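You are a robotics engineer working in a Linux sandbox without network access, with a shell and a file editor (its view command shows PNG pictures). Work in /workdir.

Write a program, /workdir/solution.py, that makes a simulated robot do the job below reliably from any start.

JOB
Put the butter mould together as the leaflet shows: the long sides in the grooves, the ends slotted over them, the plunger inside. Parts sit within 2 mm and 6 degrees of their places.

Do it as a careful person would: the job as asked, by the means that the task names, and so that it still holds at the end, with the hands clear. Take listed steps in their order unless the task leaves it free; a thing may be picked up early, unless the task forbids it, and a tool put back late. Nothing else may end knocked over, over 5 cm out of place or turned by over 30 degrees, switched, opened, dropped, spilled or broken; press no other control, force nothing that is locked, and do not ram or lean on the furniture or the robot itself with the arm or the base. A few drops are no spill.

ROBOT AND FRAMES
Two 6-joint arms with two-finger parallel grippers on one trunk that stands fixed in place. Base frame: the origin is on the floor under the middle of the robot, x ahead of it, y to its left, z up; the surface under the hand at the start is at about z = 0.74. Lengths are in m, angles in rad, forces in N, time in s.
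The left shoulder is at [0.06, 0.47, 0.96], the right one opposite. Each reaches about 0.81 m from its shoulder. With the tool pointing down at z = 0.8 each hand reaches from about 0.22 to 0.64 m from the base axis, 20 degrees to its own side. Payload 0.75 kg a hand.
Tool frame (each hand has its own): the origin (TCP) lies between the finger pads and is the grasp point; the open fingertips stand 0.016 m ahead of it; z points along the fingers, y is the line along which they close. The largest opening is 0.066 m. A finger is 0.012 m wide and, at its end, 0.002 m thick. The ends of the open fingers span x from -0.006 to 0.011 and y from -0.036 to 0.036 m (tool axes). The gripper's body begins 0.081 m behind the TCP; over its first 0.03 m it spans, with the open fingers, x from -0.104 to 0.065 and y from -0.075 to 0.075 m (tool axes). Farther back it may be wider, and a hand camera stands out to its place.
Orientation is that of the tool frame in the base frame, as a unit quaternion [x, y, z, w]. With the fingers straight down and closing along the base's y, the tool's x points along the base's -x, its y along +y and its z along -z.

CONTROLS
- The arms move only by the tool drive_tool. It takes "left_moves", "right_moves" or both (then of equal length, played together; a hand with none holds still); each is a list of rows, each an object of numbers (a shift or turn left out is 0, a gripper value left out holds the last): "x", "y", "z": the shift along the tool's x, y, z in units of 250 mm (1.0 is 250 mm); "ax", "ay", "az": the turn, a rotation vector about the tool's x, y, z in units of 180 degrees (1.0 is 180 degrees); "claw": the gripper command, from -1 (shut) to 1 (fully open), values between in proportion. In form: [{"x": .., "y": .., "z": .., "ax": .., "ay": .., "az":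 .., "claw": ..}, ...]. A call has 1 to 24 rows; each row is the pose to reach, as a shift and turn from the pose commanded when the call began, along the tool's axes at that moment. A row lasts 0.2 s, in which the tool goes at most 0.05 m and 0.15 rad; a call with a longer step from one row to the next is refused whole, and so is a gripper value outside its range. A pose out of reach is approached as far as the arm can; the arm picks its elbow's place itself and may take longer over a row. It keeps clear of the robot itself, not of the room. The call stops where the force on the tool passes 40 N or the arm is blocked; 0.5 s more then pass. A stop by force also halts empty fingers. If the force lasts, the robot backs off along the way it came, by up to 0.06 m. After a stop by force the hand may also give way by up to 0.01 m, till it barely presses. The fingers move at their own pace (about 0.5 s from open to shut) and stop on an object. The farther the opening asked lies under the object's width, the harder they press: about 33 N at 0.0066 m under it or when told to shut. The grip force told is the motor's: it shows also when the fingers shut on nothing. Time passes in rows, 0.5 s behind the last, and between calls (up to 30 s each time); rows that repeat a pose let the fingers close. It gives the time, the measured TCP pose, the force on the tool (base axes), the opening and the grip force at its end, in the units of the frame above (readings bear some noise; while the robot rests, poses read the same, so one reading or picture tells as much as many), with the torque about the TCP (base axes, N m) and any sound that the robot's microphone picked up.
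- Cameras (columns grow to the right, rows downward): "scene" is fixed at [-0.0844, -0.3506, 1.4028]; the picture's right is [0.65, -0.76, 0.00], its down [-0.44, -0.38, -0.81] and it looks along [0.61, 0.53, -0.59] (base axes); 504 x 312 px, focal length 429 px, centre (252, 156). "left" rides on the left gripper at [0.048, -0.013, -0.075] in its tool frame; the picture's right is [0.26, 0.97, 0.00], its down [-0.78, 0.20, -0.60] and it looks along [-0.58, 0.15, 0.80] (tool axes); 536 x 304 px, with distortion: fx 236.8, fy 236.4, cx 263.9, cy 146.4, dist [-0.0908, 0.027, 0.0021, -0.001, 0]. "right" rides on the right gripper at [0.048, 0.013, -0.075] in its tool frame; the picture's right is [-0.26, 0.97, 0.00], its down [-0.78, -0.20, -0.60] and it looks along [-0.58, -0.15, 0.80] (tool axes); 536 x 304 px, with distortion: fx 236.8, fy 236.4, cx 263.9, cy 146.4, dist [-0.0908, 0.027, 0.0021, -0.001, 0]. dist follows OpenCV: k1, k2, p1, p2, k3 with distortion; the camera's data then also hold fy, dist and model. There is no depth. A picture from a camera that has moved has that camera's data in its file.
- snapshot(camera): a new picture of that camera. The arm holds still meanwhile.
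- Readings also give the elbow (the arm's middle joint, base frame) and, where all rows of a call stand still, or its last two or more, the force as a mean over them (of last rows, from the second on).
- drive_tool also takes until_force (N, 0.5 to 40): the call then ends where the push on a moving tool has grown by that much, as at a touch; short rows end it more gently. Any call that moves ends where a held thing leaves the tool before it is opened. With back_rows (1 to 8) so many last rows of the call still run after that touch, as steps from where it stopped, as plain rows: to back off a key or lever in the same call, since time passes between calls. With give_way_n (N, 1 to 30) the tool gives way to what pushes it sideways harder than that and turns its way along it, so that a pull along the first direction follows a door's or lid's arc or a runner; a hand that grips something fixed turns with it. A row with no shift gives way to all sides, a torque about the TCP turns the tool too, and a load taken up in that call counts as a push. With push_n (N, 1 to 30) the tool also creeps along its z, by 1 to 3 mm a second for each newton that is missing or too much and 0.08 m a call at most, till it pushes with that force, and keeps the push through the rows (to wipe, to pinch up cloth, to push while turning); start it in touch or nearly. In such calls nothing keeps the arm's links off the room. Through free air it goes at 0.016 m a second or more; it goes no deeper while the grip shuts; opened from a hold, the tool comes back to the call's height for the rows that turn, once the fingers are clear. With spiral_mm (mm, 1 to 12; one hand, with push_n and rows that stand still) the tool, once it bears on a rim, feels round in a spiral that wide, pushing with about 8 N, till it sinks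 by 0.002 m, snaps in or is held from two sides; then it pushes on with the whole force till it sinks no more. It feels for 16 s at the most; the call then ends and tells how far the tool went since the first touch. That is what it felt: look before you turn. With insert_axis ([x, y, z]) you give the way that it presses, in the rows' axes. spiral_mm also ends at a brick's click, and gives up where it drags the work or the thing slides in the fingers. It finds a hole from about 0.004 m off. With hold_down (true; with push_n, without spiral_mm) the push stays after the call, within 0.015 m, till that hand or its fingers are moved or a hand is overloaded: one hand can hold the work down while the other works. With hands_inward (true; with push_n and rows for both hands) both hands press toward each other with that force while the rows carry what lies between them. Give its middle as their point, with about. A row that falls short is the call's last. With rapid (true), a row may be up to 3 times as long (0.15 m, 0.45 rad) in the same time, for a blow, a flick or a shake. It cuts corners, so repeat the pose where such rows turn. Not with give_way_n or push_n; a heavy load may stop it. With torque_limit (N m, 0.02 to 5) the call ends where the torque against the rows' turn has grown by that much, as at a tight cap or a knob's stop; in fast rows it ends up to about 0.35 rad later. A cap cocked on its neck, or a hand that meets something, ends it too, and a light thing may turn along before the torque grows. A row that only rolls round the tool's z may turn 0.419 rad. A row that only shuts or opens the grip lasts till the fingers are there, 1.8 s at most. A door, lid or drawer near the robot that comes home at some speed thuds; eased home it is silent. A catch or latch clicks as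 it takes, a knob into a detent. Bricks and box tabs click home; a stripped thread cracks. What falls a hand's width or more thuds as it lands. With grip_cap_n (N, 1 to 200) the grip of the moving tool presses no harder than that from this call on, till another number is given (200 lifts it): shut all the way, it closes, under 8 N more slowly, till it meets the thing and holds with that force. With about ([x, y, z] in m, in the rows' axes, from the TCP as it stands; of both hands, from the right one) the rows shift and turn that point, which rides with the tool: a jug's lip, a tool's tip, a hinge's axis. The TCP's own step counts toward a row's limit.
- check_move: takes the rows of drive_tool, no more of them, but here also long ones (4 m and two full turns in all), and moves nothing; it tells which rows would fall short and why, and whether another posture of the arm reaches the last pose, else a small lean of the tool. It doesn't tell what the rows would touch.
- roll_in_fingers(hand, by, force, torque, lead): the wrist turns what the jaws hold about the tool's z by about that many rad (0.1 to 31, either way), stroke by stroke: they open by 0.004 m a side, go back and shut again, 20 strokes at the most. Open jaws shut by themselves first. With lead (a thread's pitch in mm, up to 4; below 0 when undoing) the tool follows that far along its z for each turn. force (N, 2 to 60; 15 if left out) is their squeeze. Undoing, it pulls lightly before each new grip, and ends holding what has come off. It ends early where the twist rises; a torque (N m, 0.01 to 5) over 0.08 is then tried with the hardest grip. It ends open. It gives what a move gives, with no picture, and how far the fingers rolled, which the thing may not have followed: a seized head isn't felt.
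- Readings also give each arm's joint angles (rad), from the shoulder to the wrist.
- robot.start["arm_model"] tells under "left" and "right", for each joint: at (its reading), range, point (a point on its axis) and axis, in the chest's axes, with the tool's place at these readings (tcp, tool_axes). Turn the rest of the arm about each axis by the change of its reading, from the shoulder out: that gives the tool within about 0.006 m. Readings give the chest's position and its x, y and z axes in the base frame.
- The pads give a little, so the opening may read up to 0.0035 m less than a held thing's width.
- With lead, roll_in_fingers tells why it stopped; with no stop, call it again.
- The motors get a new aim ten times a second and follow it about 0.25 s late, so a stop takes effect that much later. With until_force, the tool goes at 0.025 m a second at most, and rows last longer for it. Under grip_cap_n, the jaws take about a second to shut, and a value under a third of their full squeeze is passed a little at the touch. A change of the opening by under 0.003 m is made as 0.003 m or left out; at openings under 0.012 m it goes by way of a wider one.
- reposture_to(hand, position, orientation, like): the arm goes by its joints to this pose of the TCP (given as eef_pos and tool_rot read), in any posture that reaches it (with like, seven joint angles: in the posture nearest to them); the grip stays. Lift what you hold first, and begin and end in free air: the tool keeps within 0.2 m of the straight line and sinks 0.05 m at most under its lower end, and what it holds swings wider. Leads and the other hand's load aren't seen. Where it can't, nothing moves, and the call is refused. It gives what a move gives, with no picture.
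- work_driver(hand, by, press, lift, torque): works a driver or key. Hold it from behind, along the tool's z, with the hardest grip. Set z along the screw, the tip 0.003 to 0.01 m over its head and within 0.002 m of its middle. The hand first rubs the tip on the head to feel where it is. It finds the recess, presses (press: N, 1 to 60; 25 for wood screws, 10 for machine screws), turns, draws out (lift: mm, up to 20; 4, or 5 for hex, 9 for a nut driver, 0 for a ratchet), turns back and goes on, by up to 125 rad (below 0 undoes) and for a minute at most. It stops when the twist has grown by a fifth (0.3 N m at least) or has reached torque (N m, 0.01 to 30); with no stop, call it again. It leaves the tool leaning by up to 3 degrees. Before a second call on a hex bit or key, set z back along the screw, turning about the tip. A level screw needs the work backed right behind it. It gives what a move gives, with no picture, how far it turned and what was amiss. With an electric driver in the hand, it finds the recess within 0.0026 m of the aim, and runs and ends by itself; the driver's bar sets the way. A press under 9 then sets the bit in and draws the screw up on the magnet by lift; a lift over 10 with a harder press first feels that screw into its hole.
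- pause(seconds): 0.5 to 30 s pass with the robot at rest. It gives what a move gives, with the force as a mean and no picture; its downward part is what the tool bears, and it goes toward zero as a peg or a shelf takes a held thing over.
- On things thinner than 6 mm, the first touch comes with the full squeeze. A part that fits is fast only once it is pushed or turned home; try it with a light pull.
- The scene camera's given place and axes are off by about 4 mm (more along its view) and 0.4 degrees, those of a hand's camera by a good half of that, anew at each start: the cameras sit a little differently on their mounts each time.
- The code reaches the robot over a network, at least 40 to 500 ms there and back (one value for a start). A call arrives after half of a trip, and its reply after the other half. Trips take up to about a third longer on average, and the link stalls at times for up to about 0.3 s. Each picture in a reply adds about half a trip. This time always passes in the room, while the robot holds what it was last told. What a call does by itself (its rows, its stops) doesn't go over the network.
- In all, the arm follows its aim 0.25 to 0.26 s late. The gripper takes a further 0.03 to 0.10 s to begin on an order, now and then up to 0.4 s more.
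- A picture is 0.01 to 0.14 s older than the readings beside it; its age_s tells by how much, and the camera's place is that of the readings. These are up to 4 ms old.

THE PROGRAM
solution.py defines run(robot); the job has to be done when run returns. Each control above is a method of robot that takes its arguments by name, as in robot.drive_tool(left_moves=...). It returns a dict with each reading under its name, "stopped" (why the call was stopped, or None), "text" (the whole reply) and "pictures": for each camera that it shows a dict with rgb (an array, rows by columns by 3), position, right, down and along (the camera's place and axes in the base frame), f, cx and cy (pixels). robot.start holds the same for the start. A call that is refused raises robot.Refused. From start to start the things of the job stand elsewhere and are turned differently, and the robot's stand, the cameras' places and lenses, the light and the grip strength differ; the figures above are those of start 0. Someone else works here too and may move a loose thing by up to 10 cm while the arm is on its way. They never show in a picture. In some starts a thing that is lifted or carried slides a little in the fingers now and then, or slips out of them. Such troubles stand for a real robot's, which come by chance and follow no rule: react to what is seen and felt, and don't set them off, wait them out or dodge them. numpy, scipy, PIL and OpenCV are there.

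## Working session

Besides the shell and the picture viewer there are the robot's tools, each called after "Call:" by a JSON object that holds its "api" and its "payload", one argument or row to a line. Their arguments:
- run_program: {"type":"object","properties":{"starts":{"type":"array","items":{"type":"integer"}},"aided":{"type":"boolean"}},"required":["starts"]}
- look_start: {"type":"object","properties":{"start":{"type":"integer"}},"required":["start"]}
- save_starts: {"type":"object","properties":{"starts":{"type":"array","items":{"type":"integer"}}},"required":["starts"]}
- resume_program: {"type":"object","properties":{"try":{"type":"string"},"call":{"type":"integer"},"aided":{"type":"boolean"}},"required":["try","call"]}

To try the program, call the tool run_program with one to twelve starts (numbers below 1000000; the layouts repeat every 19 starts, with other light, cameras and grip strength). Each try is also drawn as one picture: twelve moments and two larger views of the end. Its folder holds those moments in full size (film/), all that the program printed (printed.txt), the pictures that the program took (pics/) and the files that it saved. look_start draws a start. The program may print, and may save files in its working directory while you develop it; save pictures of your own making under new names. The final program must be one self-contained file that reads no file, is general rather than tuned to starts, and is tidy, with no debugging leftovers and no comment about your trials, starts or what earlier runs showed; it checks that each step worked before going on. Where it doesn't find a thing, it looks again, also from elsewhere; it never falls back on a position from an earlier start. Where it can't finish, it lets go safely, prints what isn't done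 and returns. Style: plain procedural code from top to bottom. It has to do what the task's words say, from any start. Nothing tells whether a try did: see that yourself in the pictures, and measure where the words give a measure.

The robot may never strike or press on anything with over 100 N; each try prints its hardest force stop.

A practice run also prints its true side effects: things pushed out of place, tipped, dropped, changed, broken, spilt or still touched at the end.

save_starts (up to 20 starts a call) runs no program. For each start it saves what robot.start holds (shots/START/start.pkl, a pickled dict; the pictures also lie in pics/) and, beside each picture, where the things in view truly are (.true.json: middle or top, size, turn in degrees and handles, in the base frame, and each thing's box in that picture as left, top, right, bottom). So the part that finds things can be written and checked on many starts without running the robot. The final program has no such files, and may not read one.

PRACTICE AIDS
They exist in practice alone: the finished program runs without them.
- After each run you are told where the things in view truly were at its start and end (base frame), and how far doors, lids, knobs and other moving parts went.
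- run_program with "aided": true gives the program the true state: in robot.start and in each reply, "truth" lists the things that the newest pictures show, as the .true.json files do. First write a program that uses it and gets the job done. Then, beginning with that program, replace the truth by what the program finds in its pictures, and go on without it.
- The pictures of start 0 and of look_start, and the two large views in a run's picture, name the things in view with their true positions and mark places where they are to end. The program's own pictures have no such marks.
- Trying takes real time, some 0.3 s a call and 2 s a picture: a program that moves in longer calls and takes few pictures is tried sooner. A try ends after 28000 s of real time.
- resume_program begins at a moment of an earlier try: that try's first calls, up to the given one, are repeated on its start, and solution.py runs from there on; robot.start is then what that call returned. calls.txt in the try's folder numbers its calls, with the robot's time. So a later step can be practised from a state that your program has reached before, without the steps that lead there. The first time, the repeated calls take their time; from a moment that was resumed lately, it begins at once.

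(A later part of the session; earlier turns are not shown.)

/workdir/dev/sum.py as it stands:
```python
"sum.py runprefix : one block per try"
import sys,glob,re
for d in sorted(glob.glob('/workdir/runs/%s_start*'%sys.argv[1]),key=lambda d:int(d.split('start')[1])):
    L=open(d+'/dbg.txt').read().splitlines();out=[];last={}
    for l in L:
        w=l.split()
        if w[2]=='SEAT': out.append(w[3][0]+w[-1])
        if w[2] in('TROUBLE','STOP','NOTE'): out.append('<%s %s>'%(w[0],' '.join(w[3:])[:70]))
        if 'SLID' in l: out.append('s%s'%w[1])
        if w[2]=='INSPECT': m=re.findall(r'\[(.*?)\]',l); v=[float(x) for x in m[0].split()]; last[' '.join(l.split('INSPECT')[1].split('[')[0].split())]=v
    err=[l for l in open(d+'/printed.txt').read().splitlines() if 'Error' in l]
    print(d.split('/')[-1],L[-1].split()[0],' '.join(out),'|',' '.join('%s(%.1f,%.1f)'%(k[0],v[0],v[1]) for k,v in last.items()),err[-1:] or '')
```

Call:
{"api": "run_program", "payload": {
  "starts": [0,3,4,5,11,17],
  "aided": true
}}

```text
start 0: the program ran to its end; ended at 856 s after 475 calls; force stops 0; side effects: none; picture: runs/020_start0/film.png
truly, at the start (base frame, m): butter mould base middle [0.474, 0.153, 0.751], turned -119.0 degrees; long mould side middle [0.455, 0.6, 0.778], turned -18.0 degrees; short mould end middle [0.51, -0.124, 0.774], turned 18.0 degrees; long mould side middle [0.438, 0.547, 0.778], turned -18.0 degrees; short mould end middle [0.528, -0.177, 0.774], turned 18.0 degrees; butter mould plunger middle [0.509, 0.345, 0.783], turned 11.0 degrees; draining block middle [0.519, -0.151, 0.75], turned -72.0 degrees; leaflet middle [0.748, 0.189, 0.873], turned -88.0 degrees; enamel burner cap middle [0.64, -0.42, 0.744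], turned -90.0 degrees; knurled brass nut middle [0.46, -0.55, 0.746], turned -90.0 degrees; draining block middle [0.446, 0.573, 0.75], turned -108.0 degrees
truly, at the end (base frame, m): butter mould base middle [0.47, 0.156, 0.751], turned -119.0 degrees; long mould side middle [0.498, 0.139, 0.785], turned -119.0 degrees; short mould end middle [0.442, 0.107, 0.789], turned 151.0 degrees; long mould side middle [0.441, 0.171, 0.785], turned -119.0 degrees; short mould end middle [0.496, 0.204, 0.789], turned 151.0 degrees; butter mould plunger middle [0.471, 0.156, 0.805], turned 61.0 degrees; draining block middle [0.446, 0.572, 0.75], turned -108.0 degrees; knurled brass nut middle [0.46, -0.55, 0.746], turned -90.0 degrees; new flame crown middle [0.5, -0.43, 0.747], turned -90.0 degrees; burnt flame crown middle [0.46, -0.64, 0.747], turned -90.0 degrees; pan support middle [0.6, -0.56, 0.759], turned -90.0 degrees; enamel burner cap middle [0.64, -0.42, 0.744], turned -90.0 degrees
the fingers missed the plunger
the fingers missed the plunger
the fingers missed the plunger
the fingers missed the plunger
the fingers missed the plunger
the fingers missed the plunger
cpu 72 s, pictures 134

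start 3: the program ran to its end; ended at 810 s after 369 calls; force stops 5, the hardest at 45 N; side effects: bm side1 is still touched; picture: runs/020_start3/film.png
truly, at the start (base frame, m): butter mould base middle [0.459, 0.114, 0.751], turned 48.0 degrees; long mould side middle [0.496, 0.619, 0.778], turned 18.0 degrees; short mould end middle [0.655, -0.172, 0.774], turned -39.0 degrees; long mould side middle [0.514, 0.566, 0.778], turned 18.0 degrees; short mould end middle [0.62, -0.216, 0.774], turned -39.0 degrees; butter mould plunger middle [0.595, 0.422, 0.783], turned -9.0 degrees; new flame crown middle [0.5, -0.43, 0.747], turned -90.0 degrees; draining block middle [0.638, -0.194, 0.75], turned -129.0 degrees; knurled brass nut middle [0.46, -0.55, 0.746], turned -90.0 degrees; enamel burner cap middle [0.64, -0.42, 0.744], turned -90.0 degrees
truly, at the end (base frame, m): butter mould base middle [0.435, 0.065, 0.751], turned 13.0 degrees; long mould side middle [0.428, 0.098, 0.785], turned -167.0 degrees; short mould end middle [0.655, -0.172, 0.774], turned -39.0 degrees; long mould side middle [0.11, 0.175, 1.012], turned -79.0 degrees; short mould end middle [0.62, -0.216, 0.774], turned -39.0 degrees; butter mould plunger middle [0.595, 0.422, 0.783], turned -9.0 degrees; knurled brass nut middle [0.46, -0.55, 0.746], turned -90.0 degrees; new flame crown middle [0.5, -0.43, 0.747], turned -90.0 degrees; burnt flame crown middle [0.46, -0.64, 0.747], turned -90.0 degrees; pan support middle [0.6, -0.56, 0.759], turned -90.0 degrees; enamel burner cap middle [0.64, -0.42, 0.744], turned -90.0 degrees
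the long 2 didn't go in
the left arm was stopped: stopped in row 6 (left hand): the force on the tool passed its limit at 44 N (the readings are from after the stop); the commanded pose is now the measured one
the left arm was stopped: stopped in row 4 (left hand): the force on the tool passed its limit at 42 N (the readings are from after the stop); the commanded pose is now the measured one
the left arm was stopped: stopped in row 3 (left hand): the force on the tool passed its limit at 45 N (the readings are from after the stop); the commanded pose is now the measured one
the left arm was stopped: stopped in row 4 (left hand): the force on the tool passed its limit at 44 N (the readings are from after the stop); the commanded pose is now the measured one
the left arm was stopped: stopped in row 3 (left hand): the force on the tool passed its limit at 44 N (the readings are from after the stop); the commanded pose is now the measured one
cpu 101 s, pictures 111

start 4: the program ran to its end; ended at 891 s after 415 calls; force stops 1, the hardest at 45 N; side effects: none; picture: runs/020_start4/film.png
truly, at the start (base frame, m): butter mould base middle [0.506, 0.12, 0.751], turned -179.0 degrees; long mould side middle [0.567, 0.561, 0.778], turned -13.0 degrees; short mould end middle [0.606, -0.138, 0.774], turned -13.0 degrees; long mould side middle [0.555, 0.506, 0.778], turned -13.0 degrees; short mould end middle [0.594, -0.193, 0.774], turned -13.0 degrees; butter mould plunger middle [0.609, 0.353, 0.783], turned -101.0 degrees; draining block middle [0.6, -0.166, 0.75], turned -103.0 degrees; draining block middle [0.561, 0.534, 0.75], turned -103.0 degrees
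truly, at the end (base frame, m): butter mould base middle [0.463, 0.181, 0.751], turned 177.0 degrees; long mould side middle [0.461, 0.148, 0.785], turned -3.0 degrees; short mould end middle [0.407, 0.184, 0.789], turned 87.0 degrees; long mould side middle [0.464, 0.214, 0.785], turned -3.0 degrees; short mould end middle [0.517, 0.178, 0.789], turned 87.0 degrees; butter mould plunger middle [0.456, 0.155, 0.824], turned 168.0 degrees; draining block middle [0.56, 0.532, 0.75], turned -102.0 degrees
the fingers missed the plunger
the fingers missed the plunger
the left arm was stopped: stopped in row 12 (left hand): the force on the tool passed its limit at 45 N (the readings are from after the stop); the commanded pose is now the measured one
the fingers missed the plunger
the fingers missed the plunger
the fingers missed the plunger
cpu 100 s, pictures 117

start 5: the program ran to its end; ended at 1144 s after 579 calls; force stops 0; side effects: none; picture: runs/020_start5/film.png
truly, at the start (base frame, m): butter mould base middle [0.536, 0.156, 0.751], turned -108.0 degrees; long mould side middle [0.557, 0.538, 0.778], turned 29.0 degrees; short mould end middle [0.603, -0.221, 0.774], turned -13.0 degrees; long mould side middle [0.584, 0.489, 0.778], turned 29.0 degrees; short mould end middle [0.591, -0.276, 0.774], turned -13.0 degrees; butter mould plunger middle [0.535, 0.386, 0.783], turned 3.0 degrees; draining block middle [0.597, -0.249, 0.75], turned -103.0 degrees; new flame crown middle [0.55, -0.48, 0.747], turned -90.0 degrees; draining block middle [0.571, 0.513, 0.75], turned -61.0 degrees; enamel burner cap middle [0.69, -0.47, 0.744], turned -90.0 degrees; knurled brass nut middle [0.51, -0.6, 0.746], turned -90.0 degrees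; pan support middle [0.65, -0.61, 0.759], turned -90.0 degrees
truly, at the end (base frame, m): butter mould base middle [0.472, 0.187, 0.751], turned -110.0 degrees; long mould side middle [0.44, 0.198, 0.785], turned -110.0 degrees; short mould end middle [0.453, 0.134, 0.789], turned 160.0 degrees; long mould side middle [0.503, 0.176, 0.785], turned -110.0 degrees; short mould end middle [0.49, 0.238, 0.788], turned 160.0 degrees; butter mould plunger middle [0.471, 0.185, 0.805], turned 70.0 degrees; new flame crown middle [0.55, -0.48, 0.747], turned -90.0 degrees; knurled brass nut middle [0.51, -0.6, 0.746], turned -90.0 degrees; burnt flame crown middle [0.51, -0.69, 0.747], turned -90.0 degrees; draining block middle [0.596, -0.25, 0.75], turned -102.0 degrees; pan support middle [0.65, -0.61, 0.759], turned -90.0 degrees
the fingers missed the plunger
the fingers missed the plunger
the fingers missed the plunger
the fingers missed the plunger
the fingers missed the plunger
the fingers missed the plunger
cpu 94 s, pictures 170

start 11: the program ran to its end; ended at 1598 s after 755 calls; force stops 0; side effects: bm follower is still touched; picture: runs/020_start11/film.png
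truly, at the start (base frame, m): butter mould base middle [0.52, 0.123, 0.751], turned -150.0 degrees; long mould side middle [0.534, 0.541, 0.778], turned 15.0 degrees; short mould end middle [0.631, -0.07, 0.774], turned -24.0 degrees; long mould side middle [0.549, 0.487, 0.778], turned 15.0 degrees; short mould end middle [0.608, -0.121, 0.774], turned -24.0 degrees; butter mould plunger middle [0.549, 0.365, 0.783], turned 3.0 degrees; draining block middle [0.62, -0.096, 0.75], turned -114.0 degrees; new flame crown middle [0.5, -0.43, 0.747], turned -90.0 degrees; enamel burner cap middle [0.64, -0.42, 0.744], turned -90.0 degrees; leaflet middle [0.816, 0.238, 0.873], turned -89.0 degrees; draining block middle [0.542, 0.514, 0.75], turned -75.0 degrees; knurled brass nut middle [0.46, -0.55, 0.746], turned -90.0 degrees
truly, at the end (base frame, m): butter mould base middle [0.479, 0.15, 0.751], turned -150.0 degrees; long mould side middle [0.462, 0.178, 0.785], turned 30.0 degrees; short mould end middle [0.431, 0.122, 0.788], turned 120.0 degrees; long mould side middle [0.495, 0.121, 0.785], turned 30.0 degrees; short mould end middle [0.526, 0.178, 0.788], turned 120.0 degrees; butter mould plunger middle [0.119, 0.216, 0.98], turned 2.0 degrees; knurled brass nut middle [0.46, -0.55, 0.746], turned -90.0 degrees; new flame crown middle [0.5, -0.43, 0.747], turned -90.0 degrees; burnt flame crown middle [0.46, -0.64, 0.747], turned -90.0 degrees; pan support middle [0.6, -0.56, 0.759], turned -90.0 degrees; enamel burner cap middle [0.64, -0.42, 0.744], turned -90.0 degrees
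the end 2 didn't go in
the end 2 didn't go in
the base has moved
the base has moved
the base isn't where it was
the base isn't where it was
cpu 120 s, pictures 227

start 17: the program ran to its end; ended at 1211 s after 640 calls; force stops 0; side effects: none; picture: runs/020_start17/film.png
truly, at the start (base frame, m): butter mould base middle [0.526, 0.188, 0.751], turned 21.0 degrees; long mould side middle [0.462, 0.578, 0.778], turned 40.0 degrees; short mould end middle [0.677, -0.193, 0.774], turned -34.0 degrees; long mould side middle [0.498, 0.534, 0.778], turned 40.0 degrees; short mould end middle [0.646, -0.239, 0.774], turned -34.0 degrees; butter mould plunger middle [0.608, 0.454, 0.783], turned 87.0 degrees; burnt flame crown middle [0.46, -0.64, 0.747], turned -90.0 degrees; knurled brass nut middle [0.46, -0.55, 0.746], turned -90.0 degrees; pan support middle [0.6, -0.56, 0.759], turned -90.0 degrees
truly, at the end (base frame, m): butter mould base middle [0.523, 0.273, 0.751], turned 22.0 degrees; long mould side middle [0.51, 0.304, 0.785], turned 22.0 degrees; short mould end middle [0.472, 0.252, 0.788], turned 112.0 degrees; long mould side middle [0.535, 0.242, 0.785], turned 22.0 degrees; short mould end middle [0.574, 0.294, 0.788], turned 112.0 degrees; butter mould plunger middle [0.515, 0.292, 0.819], turned 22.0 degrees; knurled brass nut middle [0.46, -0.55, 0.746], turned -90.0 degrees; new flame crown middle [0.5, -0.43, 0.747], turned -90.0 degrees; burnt flame crown middle [0.46, -0.64, 0.747], turned -90.0 degrees; pan support middle [0.6, -0.56, 0.759], turned -90.0 degrees; enamel burner cap middle [0.64, -0.42, 0.744], turned -90.0 degrees
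the base has moved
the fingers missed the plunger
the fingers missed the plunger
the fingers missed the plunger
the fingers missed the plunger
the fingers missed the plunger
cpu 99 s, pictures 183
```

```bash
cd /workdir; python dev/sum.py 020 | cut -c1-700
```

```text
020_start0 c475 l-0.2 l2.5 sp24 sp25 sp25 <c73 high long 1> l0.1 sp33 sp34 sp39 e0.2 sp49 sp55 e1.5 sp65 sp71 sp72 p1.6 sp76 <c259 high plunger> sp80 sp82 sp83 p1.4 sp89 sp90 <c307 high plunger> sp94 sp98 p2.3 sp101 <c347 high plunger> <c354 the fingers missed the plunger> sp106 sp106 sp107 <c369 high plunger> <c376 the fingers missed the plunger> sp112 sp112 <c391 high plunger> <c398 the fingers missed the plunger> sp118 sp118 <c413 high plunger> <c420 the fingers missed the plunger> sp125 <c435 high plunger> <c442 the fingers missed the plunger> sp130 sp131 <c457 high plunger> <c464 the fingers missed the plunger> | l(0.0,-0.0) l(-0.4,0.6) e(0.8,-0.3) e(0.1,0.8) p(0.6,0.4) 
020_start3 c369 sp7 sp8 l6.0 l6.7 l6.6 l-0.2 sp39 sp42 sp45 sp46 l16.7 sp49 sp52 sp54 l17.0 sp60 sp62 l12.2 sp70 sp71 l10.5 sp76 l10.4 l12.2 sp92 sp94 l13.1 l17.1 <c287 the long 2 didn't go in> <c303 stopped in row 6 (left hand): the force on the tool passed its limit a> <c303 the left arm was stopped: stopped in row 6 (left hand): the force on t> sp105 <c317 stopped in row 4 (left hand): the force on the tool passed its limit a> <c317 the left arm was stopped: stopped in row 4 (left hand): the force on t> <c331 stopped in row 3 (left hand): the force on the tool passed its limit a> <c331 the left arm was stopped: stopped in row 3 (left hand): the force on t> sp109 <c345 stopped in row 4 (le
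020_start4 c415 sp11 l1.2 sp14 l-0.4 sp23 sp23 sp24 e26.0 e-1.2 e0.5 sp65 sp72 sp73 sp74 sp76 sp77 p15.2 sp78 sp78 sp79 sp79 <c277 high plunger> <c292 the fingers missed the plunger> sp88 sp89 sp89 sp89 <c307 high plunger> <c314 the fingers missed the plunger> sp94 sp94 sp95 sp95 sp95 <c329 high plunger> <c336 stopped in row 12 (left hand): the force on the tool passed its limit > <c336 the left arm was stopped: stopped in row 12 (left hand): the force on > sp100 sp100 sp101 <c351 high plunger> <c360 the fingers missed the plunger> sp107 sp108 sp108 sp108 <c375 high plunger> <c382 the fingers missed the plunger> sp113 sp114 sp114 <c397 high plunger> <c404 the fingers missed the plunger> | l(
020_start5 c579 sp7 sp10 l5.5 sp18 sp23 l8.1 sp30 l8.2 sp32 sp33 sp34 sp35 sp36 l8.8 sp38 l7.1 l6.5 l6.8 l-0.4 sp61 l8.7 l1.5 sp85 sp85 sp99 sp100 e27.2 sp103 e25.9 sp107 e0.8 e0.7 sp131 sp132 sp133 p1.3 sp136 sp137 <c451 high plunger> <c458 the fingers missed the plunger> sp142 sp143 <c473 high plunger> <c480 the fingers missed the plunger> sp149 <c495 high plunger> <c502 the fingers missed the plunger> sp154 sp155 sp155 <c517 high plunger> <c524 the fingers missed the plunger> sp161 <c539 high plunger> <c546 the fingers missed the plunger> sp166 sp167 <c561 high plunger> <c568 the fingers missed the plunger> | l(-1.1,-0.2) l(-0.6,0.6) e(0.5,0.8) e(0.1,0.8) p(-0.7,1.1) 
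020_start11 c755 l1.1 sp14 sp15 l-0.3 sp29 sp30 sp30 sp36 e26.7 e26.3 e26.1 sp58 e26.6 e30.7 e27.7 e27.5 sp90 sp93 e27.2 <c313 the end 2 didn't go in> sp106 e26.8 sp108 e35.0 sp123 e27.8 e27.7 e27.7 sp137 sp138 e55.1 e41.4 sp150 e27.1 <c484 the end 2 didn't go in> sp158 e37.2 e-0.8 sp167 sp168 e0.9 sp186 sp186 sp187 <c623 true up end 1 [0.11 0.69 2.09]> sp198 sp199 sp206 sp207 sp208 sp209 <c677 the base has moved> sp212 sp213 sp214 <c695 the base has moved> <c711 the base isn't where it was> <c745 the base isn't where it was> | l(-0.4,0.3) l(0.5,0.4) e(0.7,-0.2) e(-0.6,-0.5) 
020_start17 c640 <c11 the base has moved> l1.6 sp19 l0.3 sp29 sp30 sp30 e26.3 e26.4 e26.4 e26.9 sp69 e22.1 e26.2 e27.3 e-0.3 e27.5 sp108 e33.6 e49.5 e23.4 e-1.2 sp127 sp132 sp133 sp134 sp135 sp137 p49.4 sp141 sp142 sp144 sp145 sp146 sp147 sp148 sp149 p46.9 sp152 p24.3 sp153 sp154 sp154 <c530 high plunger> <c539 the fingers missed the plunger> sp160 sp160 sp161 <c554 high plunger> <c561 the fingers missed the plunger> sp166 sp166 sp167 sp167 sp167 <c576 high plunger> <c583 the fingers missed the plunger> sp172 sp173 sp173 <c598 high plunger> <c605 the fingers missed the plunger> sp178 sp179 sp179 sp179 <c620 high plunger> <c629 the fingers missed the plunger> | l(0.5,1.0) l(-0.2,0.3) e(0.3,-1
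```

```bash
cd /workdir; for s in 3; do grep -E "part long|HOVER|SEAT|sight left base" runs/020_start$s/dbg.txt | cut -c1-160 | sed -n 1,75p; done
```

```text
c7 p2 sight left base ok fits 1 m1.00 s332 z1.7 moved [-0.3 -3.7 0.0 | 0.00 -0.00 -0.49]
c9 p3 part long 1 ok m0.96 s99 moved [0.1 0.0 -0.0 | -0.06 -0.02 0.05] true-est [-2.  4. -0.] tilt 0
c16 p6 part long 1 ok m0.93 s111 moved [0.6 0.7 0.9 | 0.24 -0.47 0.09] true-est [-1.  6.  0.] tilt 0
c19 p7 part long 1 SLID(0.47/49) m0.94 s98 moved [-3.7 -0.2 -4.0 | -0.41 6.31 -0.10] true-est [-1.  4. -4.] tilt 7
c19 p7 sight left base ok fits 1 m0.94 s158 z1.0 moved [-0.4 -0.8 0.0 | 0.00 0.00 0.31]
c21 p8 part long 1 SLID(0.43/47) m0.89 s75 moved [-3.0 0.0 -2.0 | 0.12 4.52 -0.03] true-est [-3.  4. -3.] tilt 5
c21 p8 sight left base ok fits 1 m0.96 s179 z1.1 moved [0.8 -0.9 0.0 | 0.00 -0.00 -0.17]
c23 p9 part long 1 ok m0.90 s69 moved [0.2 0.2 -0.0 | 0.20 0.09 0.02] true-est [-4.  4. -0.] tilt 1
c23 p9 sight left base ok fits 1 m1.00 s175 z1.2 moved [0.3 -1.2 0.0 | 0.00 -0.00 -0.03]
c23 p9 HOVER 0 [-1.83  0.22  8.9   0.65  0.19  0.13]
c25 p10 part long 1 ok m0.91 s71 moved [0.2 0.3 -0.0 | 0.26 0.09 0.05] true-est [-5.  5.  0.] tilt 1
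c25 p10 sight left base ok fits 1 m0.98 s172 z0.6 moved [0.0 -0.2 0.0 | 0.00 -0.00 0.00]
c25 p10 HOVER 1 [-0.98 -0.32  9.08  0.25  0.04  0.07]
c27 p11 part long 1 ok m0.89 s68 moved [0.2 0.2 -0.0 | 0.24 0.09 0.02] true-est [-5.  5. -0.] tilt 1
c27 p11 sight left base ok fits 1 m0.98 s172 z0.4 moved [0.0 -0.2 0.0 | 0.00 -0.00 -0.00]
c27 p11 HOVER 2 [-1.52 -0.57  9.07  0.16  0.03 -0.2 ]
c29 p12 part long 1 ok m0.89 s76 moved [0.2 0.1 -0.0 | 0.12 0.10 0.04] true-est [-6.  5.  0.] tilt 1
c29 p12 sight left base ok fits 1 m1.00 s172 z0.8 moved [0.1 -0.2 0.0 | 0.00 -0.00 -0.01]
c29 p12 HOVER 3 [-0.58 -0.7   7.41  0.22 -0.13  0.41]
c31 p13 part long 1 ok m0.89 s68 moved [0.2 0.2 -0.0 | 0.20 0.10 -0.00] true-est [-5.  6.  1.] tilt 1
c31 p13 sight left base ok fits 1 m0.98 s172 z0.6 moved [0.0 -0.1 0.0 | 0.00 -0.00 0.00]
c31 p13 HOVER 4 [-1.18 -0.15  9.54  0.34 -0.01  0.12]
c33 p14 part long 1 ok m0.89 s67 moved [0.1 0.2 -0.0 | 0.18 0.10 0.04] true-est [-5.  5.  0.] tilt 1
c33 p14 sight left base ok fits 1 m1.00 s173 z0.3 moved [0.0 0.0 -0.0 | 0.00 -0.00 -0.01]
c33 p14 HOVER 5 [-0.3   0.3   8.77  0.32 -0.05  0.04]
c37 p15 part long 1 ok m0.91 s69 moved [0.2 0.2 0.0 | 0.20 0.10 0.06] true-est [-6.  5. -0.] tilt 1
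c37 p15 sight left base ok fits 1 m0.99 s169 z0.5 moved [0.8 -0.4 0.0 | 0.00 -0.00 0.00]
c37 p15 SEAT long 1 6.0
c39 p16 part long 1 ok m0.92 s70 moved [0.3 0.3 -0.0 | 0.26 0.07 0.05] true-est [-6.  5. -0.] tilt 1
c39 p16 sight left base ok fits 1 m0.99 s176 z0.4 moved [-0.0 -0.2 0.0 | 0.00 0.00 0.02]
c41 p17 part long 1 ok m0.90 s71 moved [0.2 0.2 -0.0 | 0.21 0.08 0.05] true-est [-6.  6. -0.] tilt 1
c41 p17 sight left base ok fits 1 m0.98 s173 z0.9 moved [-0.3 -0.1 0.0 | 0.00 -0.00 0.04]
c41 p17 HOVER 0 [-2.52 -0.09  9.15  0.33  0.23 -0.11]
c43 p18 part long 1 ok m0.90 s69 moved [0.1 0.2 -0.0 | 0.20 0.10 0.01] true-est [-6.  5.  0.] tilt 1
c43 p18 sight left base ok fits 1 m0.98 s171 z0.3 moved [-0.0 0.0 -0.0 | 0.00 -0.00 -0.00]
c43 p18 HOVER 1 [-0.7   0.    8.92  0.23 -0.07  0.3 ]
c45 p19 part long 1 ok m0.90 s70 moved [0.2 0.2 -0.0 | 0.22 0.11 -0.00] true-est [-6.  6.  0.] tilt 1
c45 p19 sight left base ok fits 1 m0.99 s174 z0.2 moved [-0.0 0.0 -0.0 | 0.00 -0.00 0.00]
c45 p19 HOVER 2 [-1.22 -0.18  9.73  0.07  0.06 -0.31]
c47 p20 part long 1 ok m0.90 s69 moved [0.2 0.3 -0.0 | 0.24 0.08 0.03] true-est [-6.  5.  0.] tilt 1
c47 p20 sight left base ok fits 1 m0.98 s172 z0.4 moved [-0.0 -0.0 0.0 | 0.00 -0.00 0.00]
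c47 p20 HOVER 3 [-0.97 -0.51  9.65  0.33 -0.13 -0.16]
c49 p21 part long 1 ok m0.90 s77 moved [0.2 0.1 -0.0 | 0.06 0.11 0.02] true-est [-6.  6. -0.] tilt 1
c49 p21 sight left base ok fits 1 m1.00 s171 z0.2 moved [-0.0 -0.0 0.0 | 0.00 -0.00 -0.00]
c49 p21 HOVER 4 [-0.49 -0.78  8.11  0.09 -0.1   0.27]
c52 p22 part long 1 ok m0.91 s78 moved [0.2 0.1 -0.0 | 0.07 0.11 0.01] true-est [-7.  5.  1.] tilt 1
c52 p22 sight left base ok fits 1 m1.00 s177 z0.6 moved [-0.0 -0.0 0.0 | 0.00 0.00 0.00]
c52 p22 HOVER 6 [-1.12  0.41 10.5   0.42 -0.06 -0.08]
c54 p23 part long 1 ok m0.90 s70 moved [0.2 0.1 -0.0 | 0.12 0.11 0.01] true-est [-6.  5.  0.] tilt 1
c54 p23 sight left base ok fits 1 m1.00 s175 z0.6 moved [-0.0 0.0 -0.0 | 0.00 -0.00 -0.01]
c54 p23 HOVER 7 [-0.69  0.59  9.42  0.39  0.02  0.29]
c58 p24 part long 1 ok m0.90 s69 moved [0.3 0.2 0.1 | 0.22 0.01 0.07] true-est [-6.  5.  0.] tilt 1
c58 p24 sight left base ok fits 1 m0.99 s171 z0.4 moved [0.6 -0.0 -0.0 | 0.00 -0.00 0.02]
c58 p24 SEAT long 1 6.7
c60 p25 part long 1 ok m0.94 s91 moved [0.3 0.2 0.1 | 0.19 -0.02 0.10] true-est [-6.  5.  0.] tilt 1
c60 p25 sight left base ok fits 1 m1.00 s180 z0.3 moved [-0.0 -0.1 0.0 | 0.00 0.00 -0.00]
c62 p26 part long 1 ok m0.91 s71 moved [0.3 0.2 0.1 | 0.18 0.02 0.07] true-est [-6.  5. -0.] tilt 1
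c62 p26 sight left base ok fits 1 m1.00 s186 z0.7 moved [-0.3 -0.0 0.0 | 0.00 0.00 0.04]
c62 p26 HOVER 0 [-2.06  0.11  9.94  0.48  0.09 -0.07]
c66 p27 part long 1 ok m0.93 s76 moved [0.3 0.2 0.1 | 0.13 0.01 0.03] true-est [-6.  5.  0.] tilt 1
c66 p27 sight left base ok fits 1 m1.00 s178 z0.3 moved [-0.0 0.1 -0.0 | -0.00 -0.00 0.00]
c66 p27 HOVER 3 [-1.   -0.06  9.89  0.31 -0.01 -0.11]
c68 p28 part long 1 ok m0.90 s70 moved [0.2 0.3 0.0 | 0.24 0.02 0.06] true-est [-6.  5. -0.] tilt 1
c68 p28 sight left base ok fits 1 m0.98 s169 z0.2 moved [-0.0 -0.0 0.0 | 0.00 -0.00 0.00]
c68 p28 HOVER 4 [-1.03 -0.45  8.07  0.26 -0.11  0.08]
c70 p29 part long 1 ok m0.91 s71 moved [0.2 0.3 0.1 | 0.23 0.02 0.07] true-est [-7.  5.  1.] tilt 1
c70 p29 sight left base ok fits 1 m0.99 s170 z0.5 moved [0.0 0.0 -0.0 | -0.00 0.00 0.00]
c70 p29 HOVER 5 [ 0.24 -0.49  9.2   0.12 -0.14  0.1 ]
c74 p30 part long 1 ok m0.89 s68 moved [0.3 0.2 0.1 | 0.17 0.02 0.09] true-est [-7.  5.  0.] tilt 1
c74 p30 sight left base ok fits 1 m0.99 s170 z0.3 moved [0.5 -0.0 -0.0 | 0.00 -0.00 -0.03]
c74 p30 SEAT long 1 6.6
c76 p31 part long 1 ok m0.93 s90 moved [0.3 0.2 0.1 | 0.19 -0.01 0.09] true-est [-7.  6.  1.] tilt 1
c76 p31 sight left base ok fits 1 m1.00 s180 z0.6 moved [-0.0 -0.2 0.0 | 0.00 0.00 0.02]
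c78 p32 part long 1 ok m0.90 s77 moved [0.3 0.3 0.0 | 0.21 0.05 0.10] true-est [-6.  5. -0.] tilt 1
c78 p32 sight left base ok fits 1 m0.98 s174 z1.4 moved [-0.4 -0.2 0.0 | 0.00 -0.00 0.06]
```

```bash
cd /workdir; grep -E "part long|HOVER|SEAT|sight left|DOWN|INSPECT" runs/020_start3/dbg.txt | awk '{n=substr($2,2)+0; if(n>=33&&n<=50)print}' | cut -c1-150 ; python dev/ov.py runs/020_start3 3 1 38 39 40 42 44 46
```

```text
c80 p33 part long 1 ok m0.91 s79 moved [0.2 0.1 0.1 | 0.07 -0.02 0.09] true-est [-7.  6.  1.] tilt 1
c80 p33 sight left base ok fits 1 m1.00 s172 z0.6 moved [-0.1 -0.1 0.0 | -0.00 -0.00 0.02]
c80 p33 HOVER 1 [-1.28 -1.02  9.15  0.22  0.05  0.31]
c82 p34 part long 1 ok m0.91 s71 moved [0.2 0.3 0.1 | 0.23 0.01 0.05] true-est [-7.  6.  0.] tilt 1
c82 p34 sight left base ok fits 1 m0.98 s171 z0.2 moved [0.0 -0.0 0.0 | 0.00 0.00 0.00]
c82 p34 HOVER 2 [-0.83  0.1   9.73  0.3  -0.02 -0.13]
c84 p35 part long 1 ok m0.90 s70 moved [0.3 0.3 0.0 | 0.24 0.03 0.05] true-est [-7.  5.  1.] tilt 1
c84 p35 sight left base ok fits 1 m0.98 s174 z0.3 moved [-0.0 -0.0 0.0 | 0.00 -0.00 0.00]
c84 p35 HOVER 3 [-1.12 -0.17 10.36  0.45  0.22 -0.13]
c86 p36 part long 1 ok m0.91 s69 moved [0.3 0.3 0.0 | 0.20 0.03 0.04] true-est [-7.  6.  0.] tilt 1
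c86 p36 sight left base ok fits 1 m0.98 s171 z0.6 moved [-0.0 0.0 -0.0 | 0.00 -0.00 -0.00]
c86 p36 HOVER 4 [-0.81  0.11  8.91  0.3   0.07  0.04]
c87 p36 DOWN 4.9 [ 0.81  0.23  5.57  0.18 -0.16 -0.1 ]
c88 p36 DOWN 0.9 [ 0.59  0.08  1.74  0.17 -0.14 -0.06]
c89 p36 DOWN -3.1 [ 0.78  0.27 -0.2   0.33 -0.06 -0.17]
c89 p36 SEAT long 1 -0.2
c94 p37 sight left base ok fits 1 m0.97 s283 z2.9 moved [0.3 5.3 -0.0 | -0.01 0.00 -0.70]
c94 p37 part long 1 ok m0.74 s55 moved [0.2 0.2 0.0 | 0.02 -0.00 0.12] true-est [-5.  3. -0.] tilt 0
c96 p38 sight left base ok fits 1 m0.99 s257 z1.8 moved [-0.8 -0.1 0.0 | -0.00 0.00 0.12]
c96 p38 part long 1 ok m0.92 s40 moved [-0.1 0.1 -0.0 | 0.01 -0.00 -0.04] true-est [-4.  3. -0.] tilt 0
c96 p38 INSPECT long 1 [-0.66 -0.12 -0.01  0.03  0.    0.12] [-0.7 33.4 15.0 | 0.00 0.00 0.00]
c98 p39 sight left long rack ok fits 1 m0.94 s115 z0.9 moved [2.8 0.7 0.0 | 0.00 -0.00 -0.55]
c98 p39 part long 2 SLID(0.96/72) m0.93 s132 moved [-10.1 0.0 11.0 | -0.43 -5.04 -0.10] true-est [-3.  4.  0.] tilt 0
c100 p40 sight left long rack ok fits 5 m0.79 s134 z0.5 moved [0.4 0.4 -0.0 | -0.00 -0.00 0.02]
c102 p41 sight left long rack ok fits 5 m0.66 s121 z0.3 moved [-0.1 0.2 -0.0 | -0.00 -0.00 0.03]
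c105 p42 part long 2 SLID(0.58/71) m0.70 s73 moved [-4.5 0.6 8.8 | 3.04 1.57 1.22] true-est [7. 7. 1.] tilt 1
c108 p43 part long 2 ok m0.77 s68 moved [-0.1 -0.0 -0.1 | -0.02 0.04 -0.08] true-est [ 6. 16. -7.] tilt 3
c108 p43 sight left base ok fits 1 m0.88 s157 z2.3 moved [1.4 2.4 -0.0 | -0.01 0.01 -0.37]
c110 p44 part long 2 ok m0.75 s63 moved [-0.1 0.0 -0.1 | -0.06 0.05 -0.17] true-est [ 7. 13. -8.] tilt 3
c110 p44 sight left base ok fits 1 m0.89 s181 z1.3 moved [0.3 0.9 0.0 | -0.00 0.00 -0.02]
c112 p45 part long 2 SLID(0.55/41) m0.78 s65 moved [-1.8 0.5 2.5 | 0.71 0.27 0.80] true-est [ 7. 13. -6.] tilt 4
c112 p45 sight left base ok fits 5 m0.87 s97 z0.7 moved [-0.4 0.0 -0.0 | 0.00 0.00 0.12]
c112 p45 HOVER 0 [ 1.2   0.1  12.67  1.    0.34  0.86]
c124 p45 DOWN 8.9 [ 1.74 -2.09 12.78 -0.43  0.02 -0.19]
c126 p46 part long 2 SLID(0.68/35) m0.83 s42 moved [-2.7 0.7 4.0 | 1.51 2.33 -0.74] true-est [11. 16. -6.] tilt 4
c126 p46 sight left base ok fits 1 m0.98 s73 z2.8 moved [0.7 2.8 0.0 | -0.00 0.00 -1.11]
c126 p46 SEAT long 2 16.7
c128 p47 part long 2 ok m0.82 s41 moved [-0.1 0.0 0.2 | -0.31 -0.08 0.51] true-est [ 11.  16. -10.] tilt 3
c128 p47 sight left base ok fits 1 m0.92 s93 z1.1 moved [-0.1 0.3 0.0 | -0.00 0.00 -0.09]
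c130 p48 part long 2 ok m0.80 s36 moved [0.0 0.1 0.0 | 0.27 -0.15 -0.29] true-est [12. 16. -8.] tilt 5
c130 p48 sight left base ok fits 1 m0.96 s65 z1.0 moved [-0.0 0.1 0.0 | -0.00 0.00 -0.10]
c130 p48 HOVER 0 [ 4.08 -0.27 12.43  0.23 -0.09  0.12]
c133 p49 part long 2 SLID(0.75/33) m0.82 s44 moved [2.6 0.4 0.4 | 0.97 -0.69 -0.52] true-est [12. 15. -8.] tilt 4
c133 p49 sight left base ok fits 1 m0.91 s63 z1.2 moved [0.0 -0.1 -0.0 | 0.00 0.00 -0.08]
c133 p49 HOVER 2 [ 3.92 -0.28 12.16  0.93 -0.85 -0.61]
c135 p50 part long 2 ok m0.78 s40 moved [0.2 0.0 0.2 | -0.01 -0.13 -0.05] true-est [10. 14. -8.] tilt 5
c135 p50 sight left base ok fits 1 m0.91 s62 z1.8 moved [-0.0 0.1 0.0 | -0.00 0.00 -0.07]
c135 p50 HOVER 3 [ 2.19  0.11 11.59 -0.03 -0.24 -0.1 ]
```

View /workdir/dev/z1.png

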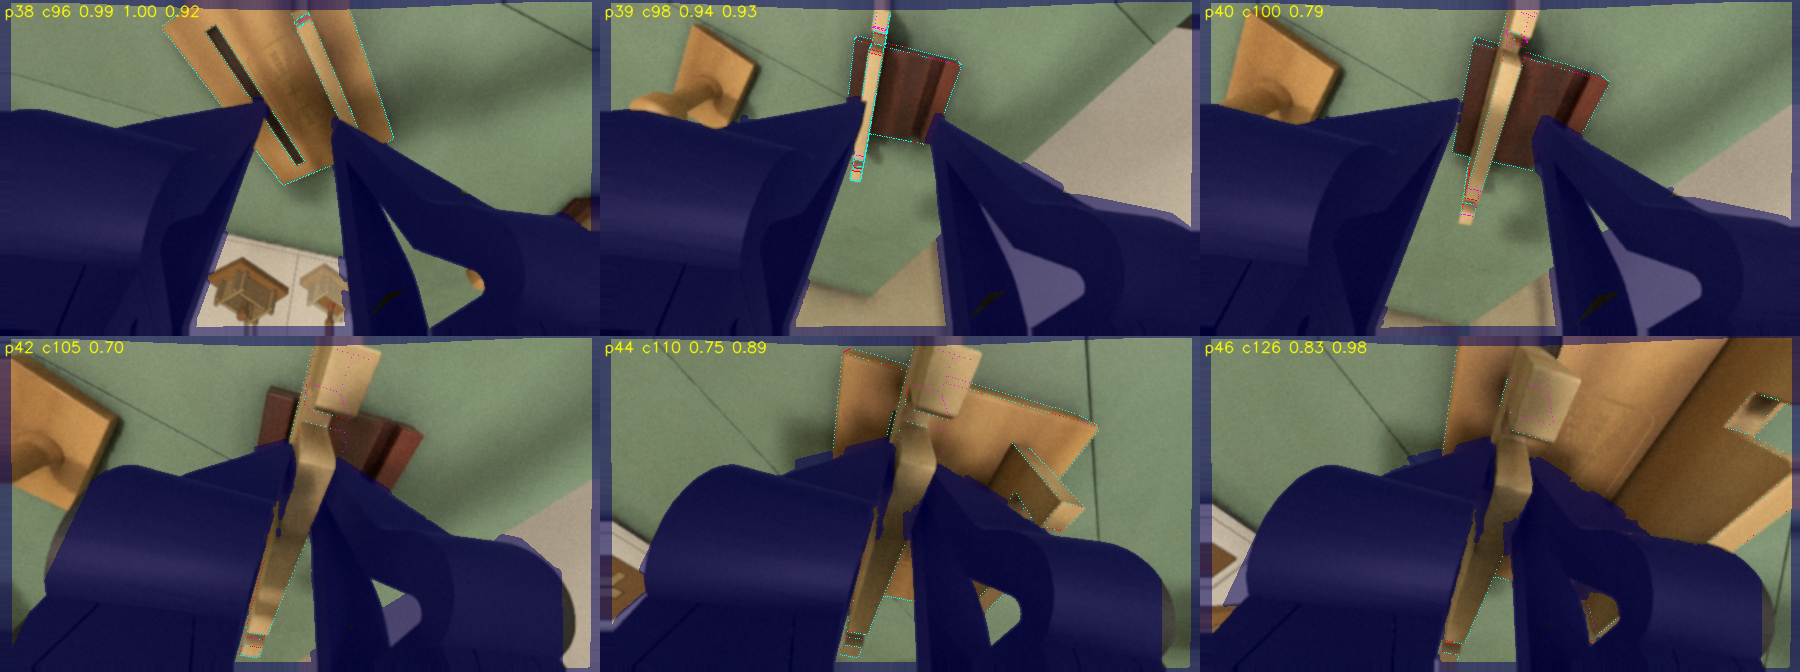

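```bash
cd /workdir; for s in 0 4 5 11 17; do echo == $s; grep -E "SLID" runs/020_start$s/dbg.txt | sed 's/ part / /; s/moved //; s/true-est//' | awk '{printf "%s\n",$0}' | cut -d' ' -f2- | cut -c1-118 | head -16; done
```

```text
== 0
p24 long 1 SLID(0.80/84) m0.94 s95 [-1.2 1.3 1.8 | -0.05 0.36 -0.05]  [-4. -1. -0.] tilt 0
p25 long 1 SLID(0.88/76) m0.93 s80 [-1.1 1.1 2.3 | -0.35 0.46 -0.25]  [-5. -1. -0.] tilt 0
p25 long 2 SLID(0.88/45) m0.95 s49 [0.0 -0.0 -0.9 | 0.19 0.92 0.02]  [-2.  1.  0.] tilt 0
p33 long 1 SLID(0.86/86) m0.94 s93 [0.6 1.2 1.9 | -0.21 0.19 -0.01]  [-4. -0. -0.] tilt 0
p34 long 1 SLID(0.84/78) m0.94 s86 [0.4 1.1 2.4 | -0.36 0.40 -0.24]  [-3. -1. -0.] tilt 0
p39 end 2 SLID(0.80/42) m0.88 s62 [-0.9 -0.0 -6.9 | 0.15 2.11 0.00]  [ 4. -1. -7.] tilt 3
p49 end 2 SLID(0.98/42) m0.98 s73 [2.6 -0.7 2.1 | -1.10 0.75 -0.25]  [-3.  1. -0.] tilt 0
p55 end 1 SLID(0.89/51) m0.97 s66 [-1.6 -0.0 -5.0 | -0.05 3.72 -0.21]  [ 6. -0. -6.] tilt 4
p65 long 2 SLID(0.92/31) m0.99 s35 [0.0 -0.0 -0.8 | 0.03 -0.42 0.08]  [-1.  1.  0.] tilt 0
p71 plunger SLID(0.66/43) m0.88 s63 [-0.1 2.0 -0.0 | 0.77 0.09 -0.16]  [-2.  1. -1.] tilt 0
p72 plunger SLID(0.66/46) m0.97 s30 [0.1 -2.0 -0.0 | -1.61 -0.08 -0.06]  [-1. -0. -2.] tilt 1
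p76 plunger SLID(0.94/6) m0.99 s30 [-0.7 2.4 46.8 | -1.81 0.20 0.02]  [-3.  1.  0.] tilt 0
p80 plunger SLID(0.69/24) m0.88 s27 [-0.9 3.1 -7.2 | 1.20 0.61 -0.10]  [-7.  4. -7.] tilt 0
p82 plunger SLID(0.71/23) m0.92 s37 [-0.2 1.7 0.6 | 0.58 0.11 0.10]  [-6.  3. -1.] tilt 1
p83 plunger SLID(0.83/28) m0.90 s31 [0.0 -0.3 0.4 | -0.81 -0.03 0.02]  [-4.  2. -2.] tilt 2
p89 end 2 SLID(0.98/44) m0.99 s77 [0.8 -0.9 1.1 | -1.02 -0.47 -0.17]  [ 0. -1. -0.] tilt 0
== 4
p11 long 2 SLID(0.57/63) m0.94 s99 [-1.6 -0.1 -1.0 | 0.04 2.51 -0.21]  [ 0. -5. -4.] tilt 2
p14 long 2 SLID(0.85/68) m0.93 s74 [-0.2 -0.6 1.5 | -0.17 -0.11 -0.07]  [-1. -9.  0.] tilt 0
p23 long 1 SLID(0.92/41) m1.00 s41 [-0.5 0.9 1.6 | -0.41 0.24 -0.07]  [-2. -8. -0.] tilt 0
p23 long 2 SLID(0.92/101) m0.96 s107 [-0.4 -0.1 1.7 | -0.42 0.44 -0.08]  [-1. -9.  0.] tilt 0
p24 long 2 SLID(0.85/70) m0.93 s76 [0.3 -0.3 0.9 | 0.03 -0.50 -0.18]  [ -0. -11.   0.] tilt 0
p65 long 2 SLID(0.92/76) m0.96 s81 [-0.1 0.1 1.4 | -0.17 0.07 0.01]  [-0. -6.  0.] tilt 0
p72 plunger SLID(0.86/48) m0.87 s86 [0.3 1.6 -1.5 | 0.84 -0.21 0.42]  [-0. -7. -3.] tilt 1
p73 plunger SLID(0.51/32) m0.87 s59 [-1.1 2.4 2.6 | 0.20 0.88 -0.07]  [ 0. -7. -1.] tilt 1
p74 plunger SLID(0.35/22) m0.78 s22 [0.2 -2.5 1.8 | -1.58 -0.20 -0.23]  [ -0. -11.  -4.] tilt 2
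p76 plunger SLID(0.75/52) m0.94 s68 [1.8 1.6 6.6 | 2.02 -1.50 0.10]  [ 1. -8. -5.] tilt 5
p77 plunger SLID(0.72/50) m0.86 s53 [3.2 1.4 5.5 | 0.47 -2.86 -0.04]  [  2.  -6. -10.] tilt 8
p78 plunger SLID(0.09/1) m0.35 s15 [-3.0 0.8 37.5 | 0.41 1.21 0.26]  [  1. -16.  18.] tilt 84
p78 end 1 SLID(0.73/14) m0.85 s17 [0.0 0.2 -1.7 | -0.41 -0.44 0.80]  [-3. -9.  1.] tilt 0
p79 plunger SLID(0.43/11) m0.65 s12 [-0.4 4.3 28.0 | 0.12 -0.07 -0.58]  [  3. -16.  18.] tilt 84
p79 long 2 SLID(0.20/16) m0.48 s43 [1.4 -1.3 10.0 | 2.13 -1.48 -0.46]  [-1. -8.  0.] tilt 1
p88 plunger SLID(0.30/12) m0.76 s7 [-0.2 2.7 -20.6 | -1.39 -1.23 -0.70]  [  2. -19. -10.] tilt 84
== 5
p7 long 1 SLID(0.96/66) m0.94 s119 [-9.5 0.4 9.9 | 1.13 -1.65 0.17]  [-6. -3.  0.] tilt 0
p10 long 1 SLID(0.62/80) m0.71 s94 [0.3 0.9 4.2 | 1.25 -0.02 0.38]  [5. 3. 0.] tilt 1
p18 long 1 SLID(0.75/74) m0.81 s79 [1.9 0.1 2.6 | 0.52 -1.97 0.02]  [-10.  -7.  -2.] tilt 4
p23 long 1 SLID(0.75/65) m0.81 s71 [1.1 0.0 2.0 | 0.14 -2.18 -0.34]  [-14.  -4.  -3.] tilt 4
p30 long 1 SLID(0.65/57) m0.79 s69 [1.9 -0.0 2.2 | -0.16 -1.45 0.09]  [-13.  -4.  -2.] tilt 4
p32 long 1 SLID(0.75/69) m0.83 s78 [0.1 -0.2 -1.1 | -0.44 1.24 0.26]  [-12.  -2.  -5.] tilt 3
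p33 long 1 SLID(0.71/53) m0.78 s59 [-0.3 0.0 -0.2 | 0.07 1.46 -0.14]  [-11.  -2.  -4.] tilt 3
p34 long 1 SLID(0.73/63) m0.80 s73 [2.5 0.4 2.1 | 0.62 0.28 0.25]  [-12.  -0.  -2.] tilt 4
p35 long 1 SLID(0.66/63) m0.89 s83 [0.1 -0.3 -3.5 | -0.89 1.89 -0.03]  [-12.   3.  -6.] tilt 4
p36 long 1 SLID(0.76/67) m0.85 s76 [0.5 -0.1 -2.0 | -0.36 0.96 -0.12]  [-13.   5.  -4.] tilt 3
p38 long 1 SLID(0.84/87) m0.90 s102 [1.5 0.1 -1.5 | -0.42 -0.63 -0.27]  [-12.   7.  -2.] tilt 4
p61 long 1 SLID(0.91/37) m0.98 s40 [0.1 -0.3 2.0 | -0.37 0.43 0.34]  [-8.  6.  0.] tilt 0
p85 long 1 SLID(0.85/49) m0.91 s54 [0.5 -0.4 1.1 | -0.05 -0.78 -0.12]  [-4.  3. -0.] tilt 0
p85 long 2 SLID(0.81/72) m0.88 s81 [-0.3 0.6 2.6 | -0.91 0.77 -0.64]  [-5.  5.  0.] tilt 0
p99 end 2 SLID(0.81/54) m0.87 s67 [1.3 0.1 1.7 | -0.21 -2.30 -0.01]  [-3.  2.  0.] tilt 1
p100 end 2 SLID(0.86/60) m0.91 s63 [0.2 0.1 0.5 | -0.04 -0.30 -0.07]  [-3.  2. -2.] tilt 2
== 11
p14 long 1 SLID(0.72/90) m0.89 s101 [-0.6 -0.5 1.3 | -0.79 0.23 0.05]  [6. 4. 0.] tilt 0
p15 long 1 SLID(0.74/33) m0.86 s37 [-0.5 -0.2 -1.8 | -0.65 -0.53 -0.03]  [7. 3. 0.] tilt 0
p29 long 1 SLID(0.72/91) m0.92 s105 [-0.3 0.1 1.6 | -0.30 -0.37 0.15]  [9. 1. 0.] tilt 0
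p30 long 1 SLID(0.80/36) m0.93 s38 [-0.7 0.0 -0.3 | 0.10 -0.67 -0.17]  [9. 0. 0.] tilt 0
p30 long 2 SLID(0.68/54) m0.92 s66 [0.4 0.4 1.8 | -0.17 -1.05 0.12]  [10.  2. -0.] tilt 0
p36 end 2 SLID(0.55/39) m0.87 s65 [-0.7 -0.8 0.1 | 0.39 0.18 0.19]  [-5.  8.  0.] tilt 1
p58 end 2 SLID(0.89/58) m0.92 s71 [0.7 0.2 1.5 | 0.22 -1.53 -0.00]  [11.  1.  0.] tilt 0
p90 end 2 SLID(0.92/55) m0.95 s68 [0.7 -0.1 0.4 | -0.25 -1.74 0.01]  [11.  1. -1.] tilt 1
p93 end 2 SLID(0.89/55) m0.95 s71 [0.1 -0.2 0.3 | -0.12 -0.69 -0.06]  [11.  1. -1.] tilt 2
p106 end 2 SLID(0.74/51) m0.93 s62 [0.6 0.0 -1.9 | 0.07 0.49 0.05]  [10. -0. -2.] tilt 1
p108 end 2 SLID(0.91/57) m0.94 s68 [1.2 0.1 2.1 | -0.09 -2.86 0.10]  [10. -0. -1.] tilt 1
p123 end 2 SLID(0.68/43) m0.92 s57 [1.4 -0.1 -0.9 | -0.28 -0.89 0.21]  [11. -1. -2.] tilt 0
p137 end 2 SLID(0.91/50) m0.93 s63 [1.1 0.1 0.8 | -0.17 -1.30 0.10]  [11. -0. -2.] tilt 1
p138 end 2 SLID(0.91/50) m0.95 s63 [1.0 0.1 1.2 | -0.09 -1.15 0.00]  [12. -1. -3.] tilt 1
p150 end 2 SLID(0.67/43) m0.90 s51 [0.9 -1.1 -1.0 | -1.03 -1.13 -0.14]  [13. -1. -3.] tilt 0
p158 end 2 SLID(0.89/45) m0.94 s61 [0.0 1.0 0.5 | 1.00 -0.94 -0.12]  [11. -2. -2.] tilt 1
== 17
p19 long 1 SLID(0.77/62) m0.91 s68 [-0.1 -0.5 1.7 | -0.19 -0.06 0.09]  [-5. -1. -0.] tilt 0
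p29 long 1 SLID(0.84/84) m0.89 s98 [-0.8 -0.3 2.3 | -0.74 0.36 0.16]  [-6. -2.  0.] tilt 0
p30 long 1 SLID(0.71/60) m0.92 s68 [-0.0 -0.4 2.0 | 0.13 -0.20 0.13]  [-5. -3.  0.] tilt 0
p30 long 2 SLID(0.80/37) m0.98 s38 [0.4 0.1 1.4 | -0.14 -0.75 -0.04]  [-4. -1. -0.] tilt 0
p69 end 2 SLID(0.52/43) m0.93 s65 [1.1 0.0 -1.6 | 0.78 -3.21 -0.06]  [-3. -2. -1.] tilt 5
p108 end 1 SLID(0.92/60) m0.95 s69 [-2.5 -1.0 -2.6 | -0.44 2.70 -0.61]  [-5.  1. -2.] tilt 1
p127 end 1 SLID(0.83/65) m0.98 s73 [1.4 -0.6 1.8 | -1.04 -0.40 0.29]  [-4.  1. -0.] tilt 0
p132 plunger SLID(0.77/38) m0.83 s40 [-1.6 0.6 4.5 | 0.39 1.30 -0.16]  [-4. -0. -1.] tilt 0
p133 plunger SLID(0.60/32) m0.89 s66 [1.7 2.9 -4.8 | 1.66 -1.37 -0.13]  [-3. -1. -5.] tilt 2
p134 plunger SLID(0.64/45) m0.99 s69 [0.1 -3.0 0.6 | -0.77 -0.04 0.30]  [-3. -3. -0.] tilt 2
p135 plunger SLID(0.67/44) m0.95 s67 [1.0 -1.4 0.2 | -0.87 -0.79 0.03]  [-3.  0. -1.] tilt 3
p137 plunger SLID(0.75/49) m0.89 s61 [0.7 0.9 -0.5 | 2.15 -0.54 0.05]  [-4.  1. -2.] tilt 2
p141 plunger SLID(0.50/34) m0.59 s41 [-1.7 2.1 1.5 | 0.98 1.39 -0.33]  [-4. -0.  1.] tilt 9
p142 plunger SLID(0.46/32) m0.71 s33 [1.5 2.6 -2.9 | 1.33 -1.26 0.14]  [-4. -1. -2.] tilt 10
p144 plunger SLID(0.48/32) m0.60 s28 [1.3 2.0 -4.2 | 1.70 -1.12 0.21]  [-3. -2.  2.] tilt 11
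p145 plunger SLID(0.13/8) m0.48 s30 [-2.9 4.6 9.5 | 1.93 2.48 -0.22]  [-3. -2.  5.] tilt 14
```

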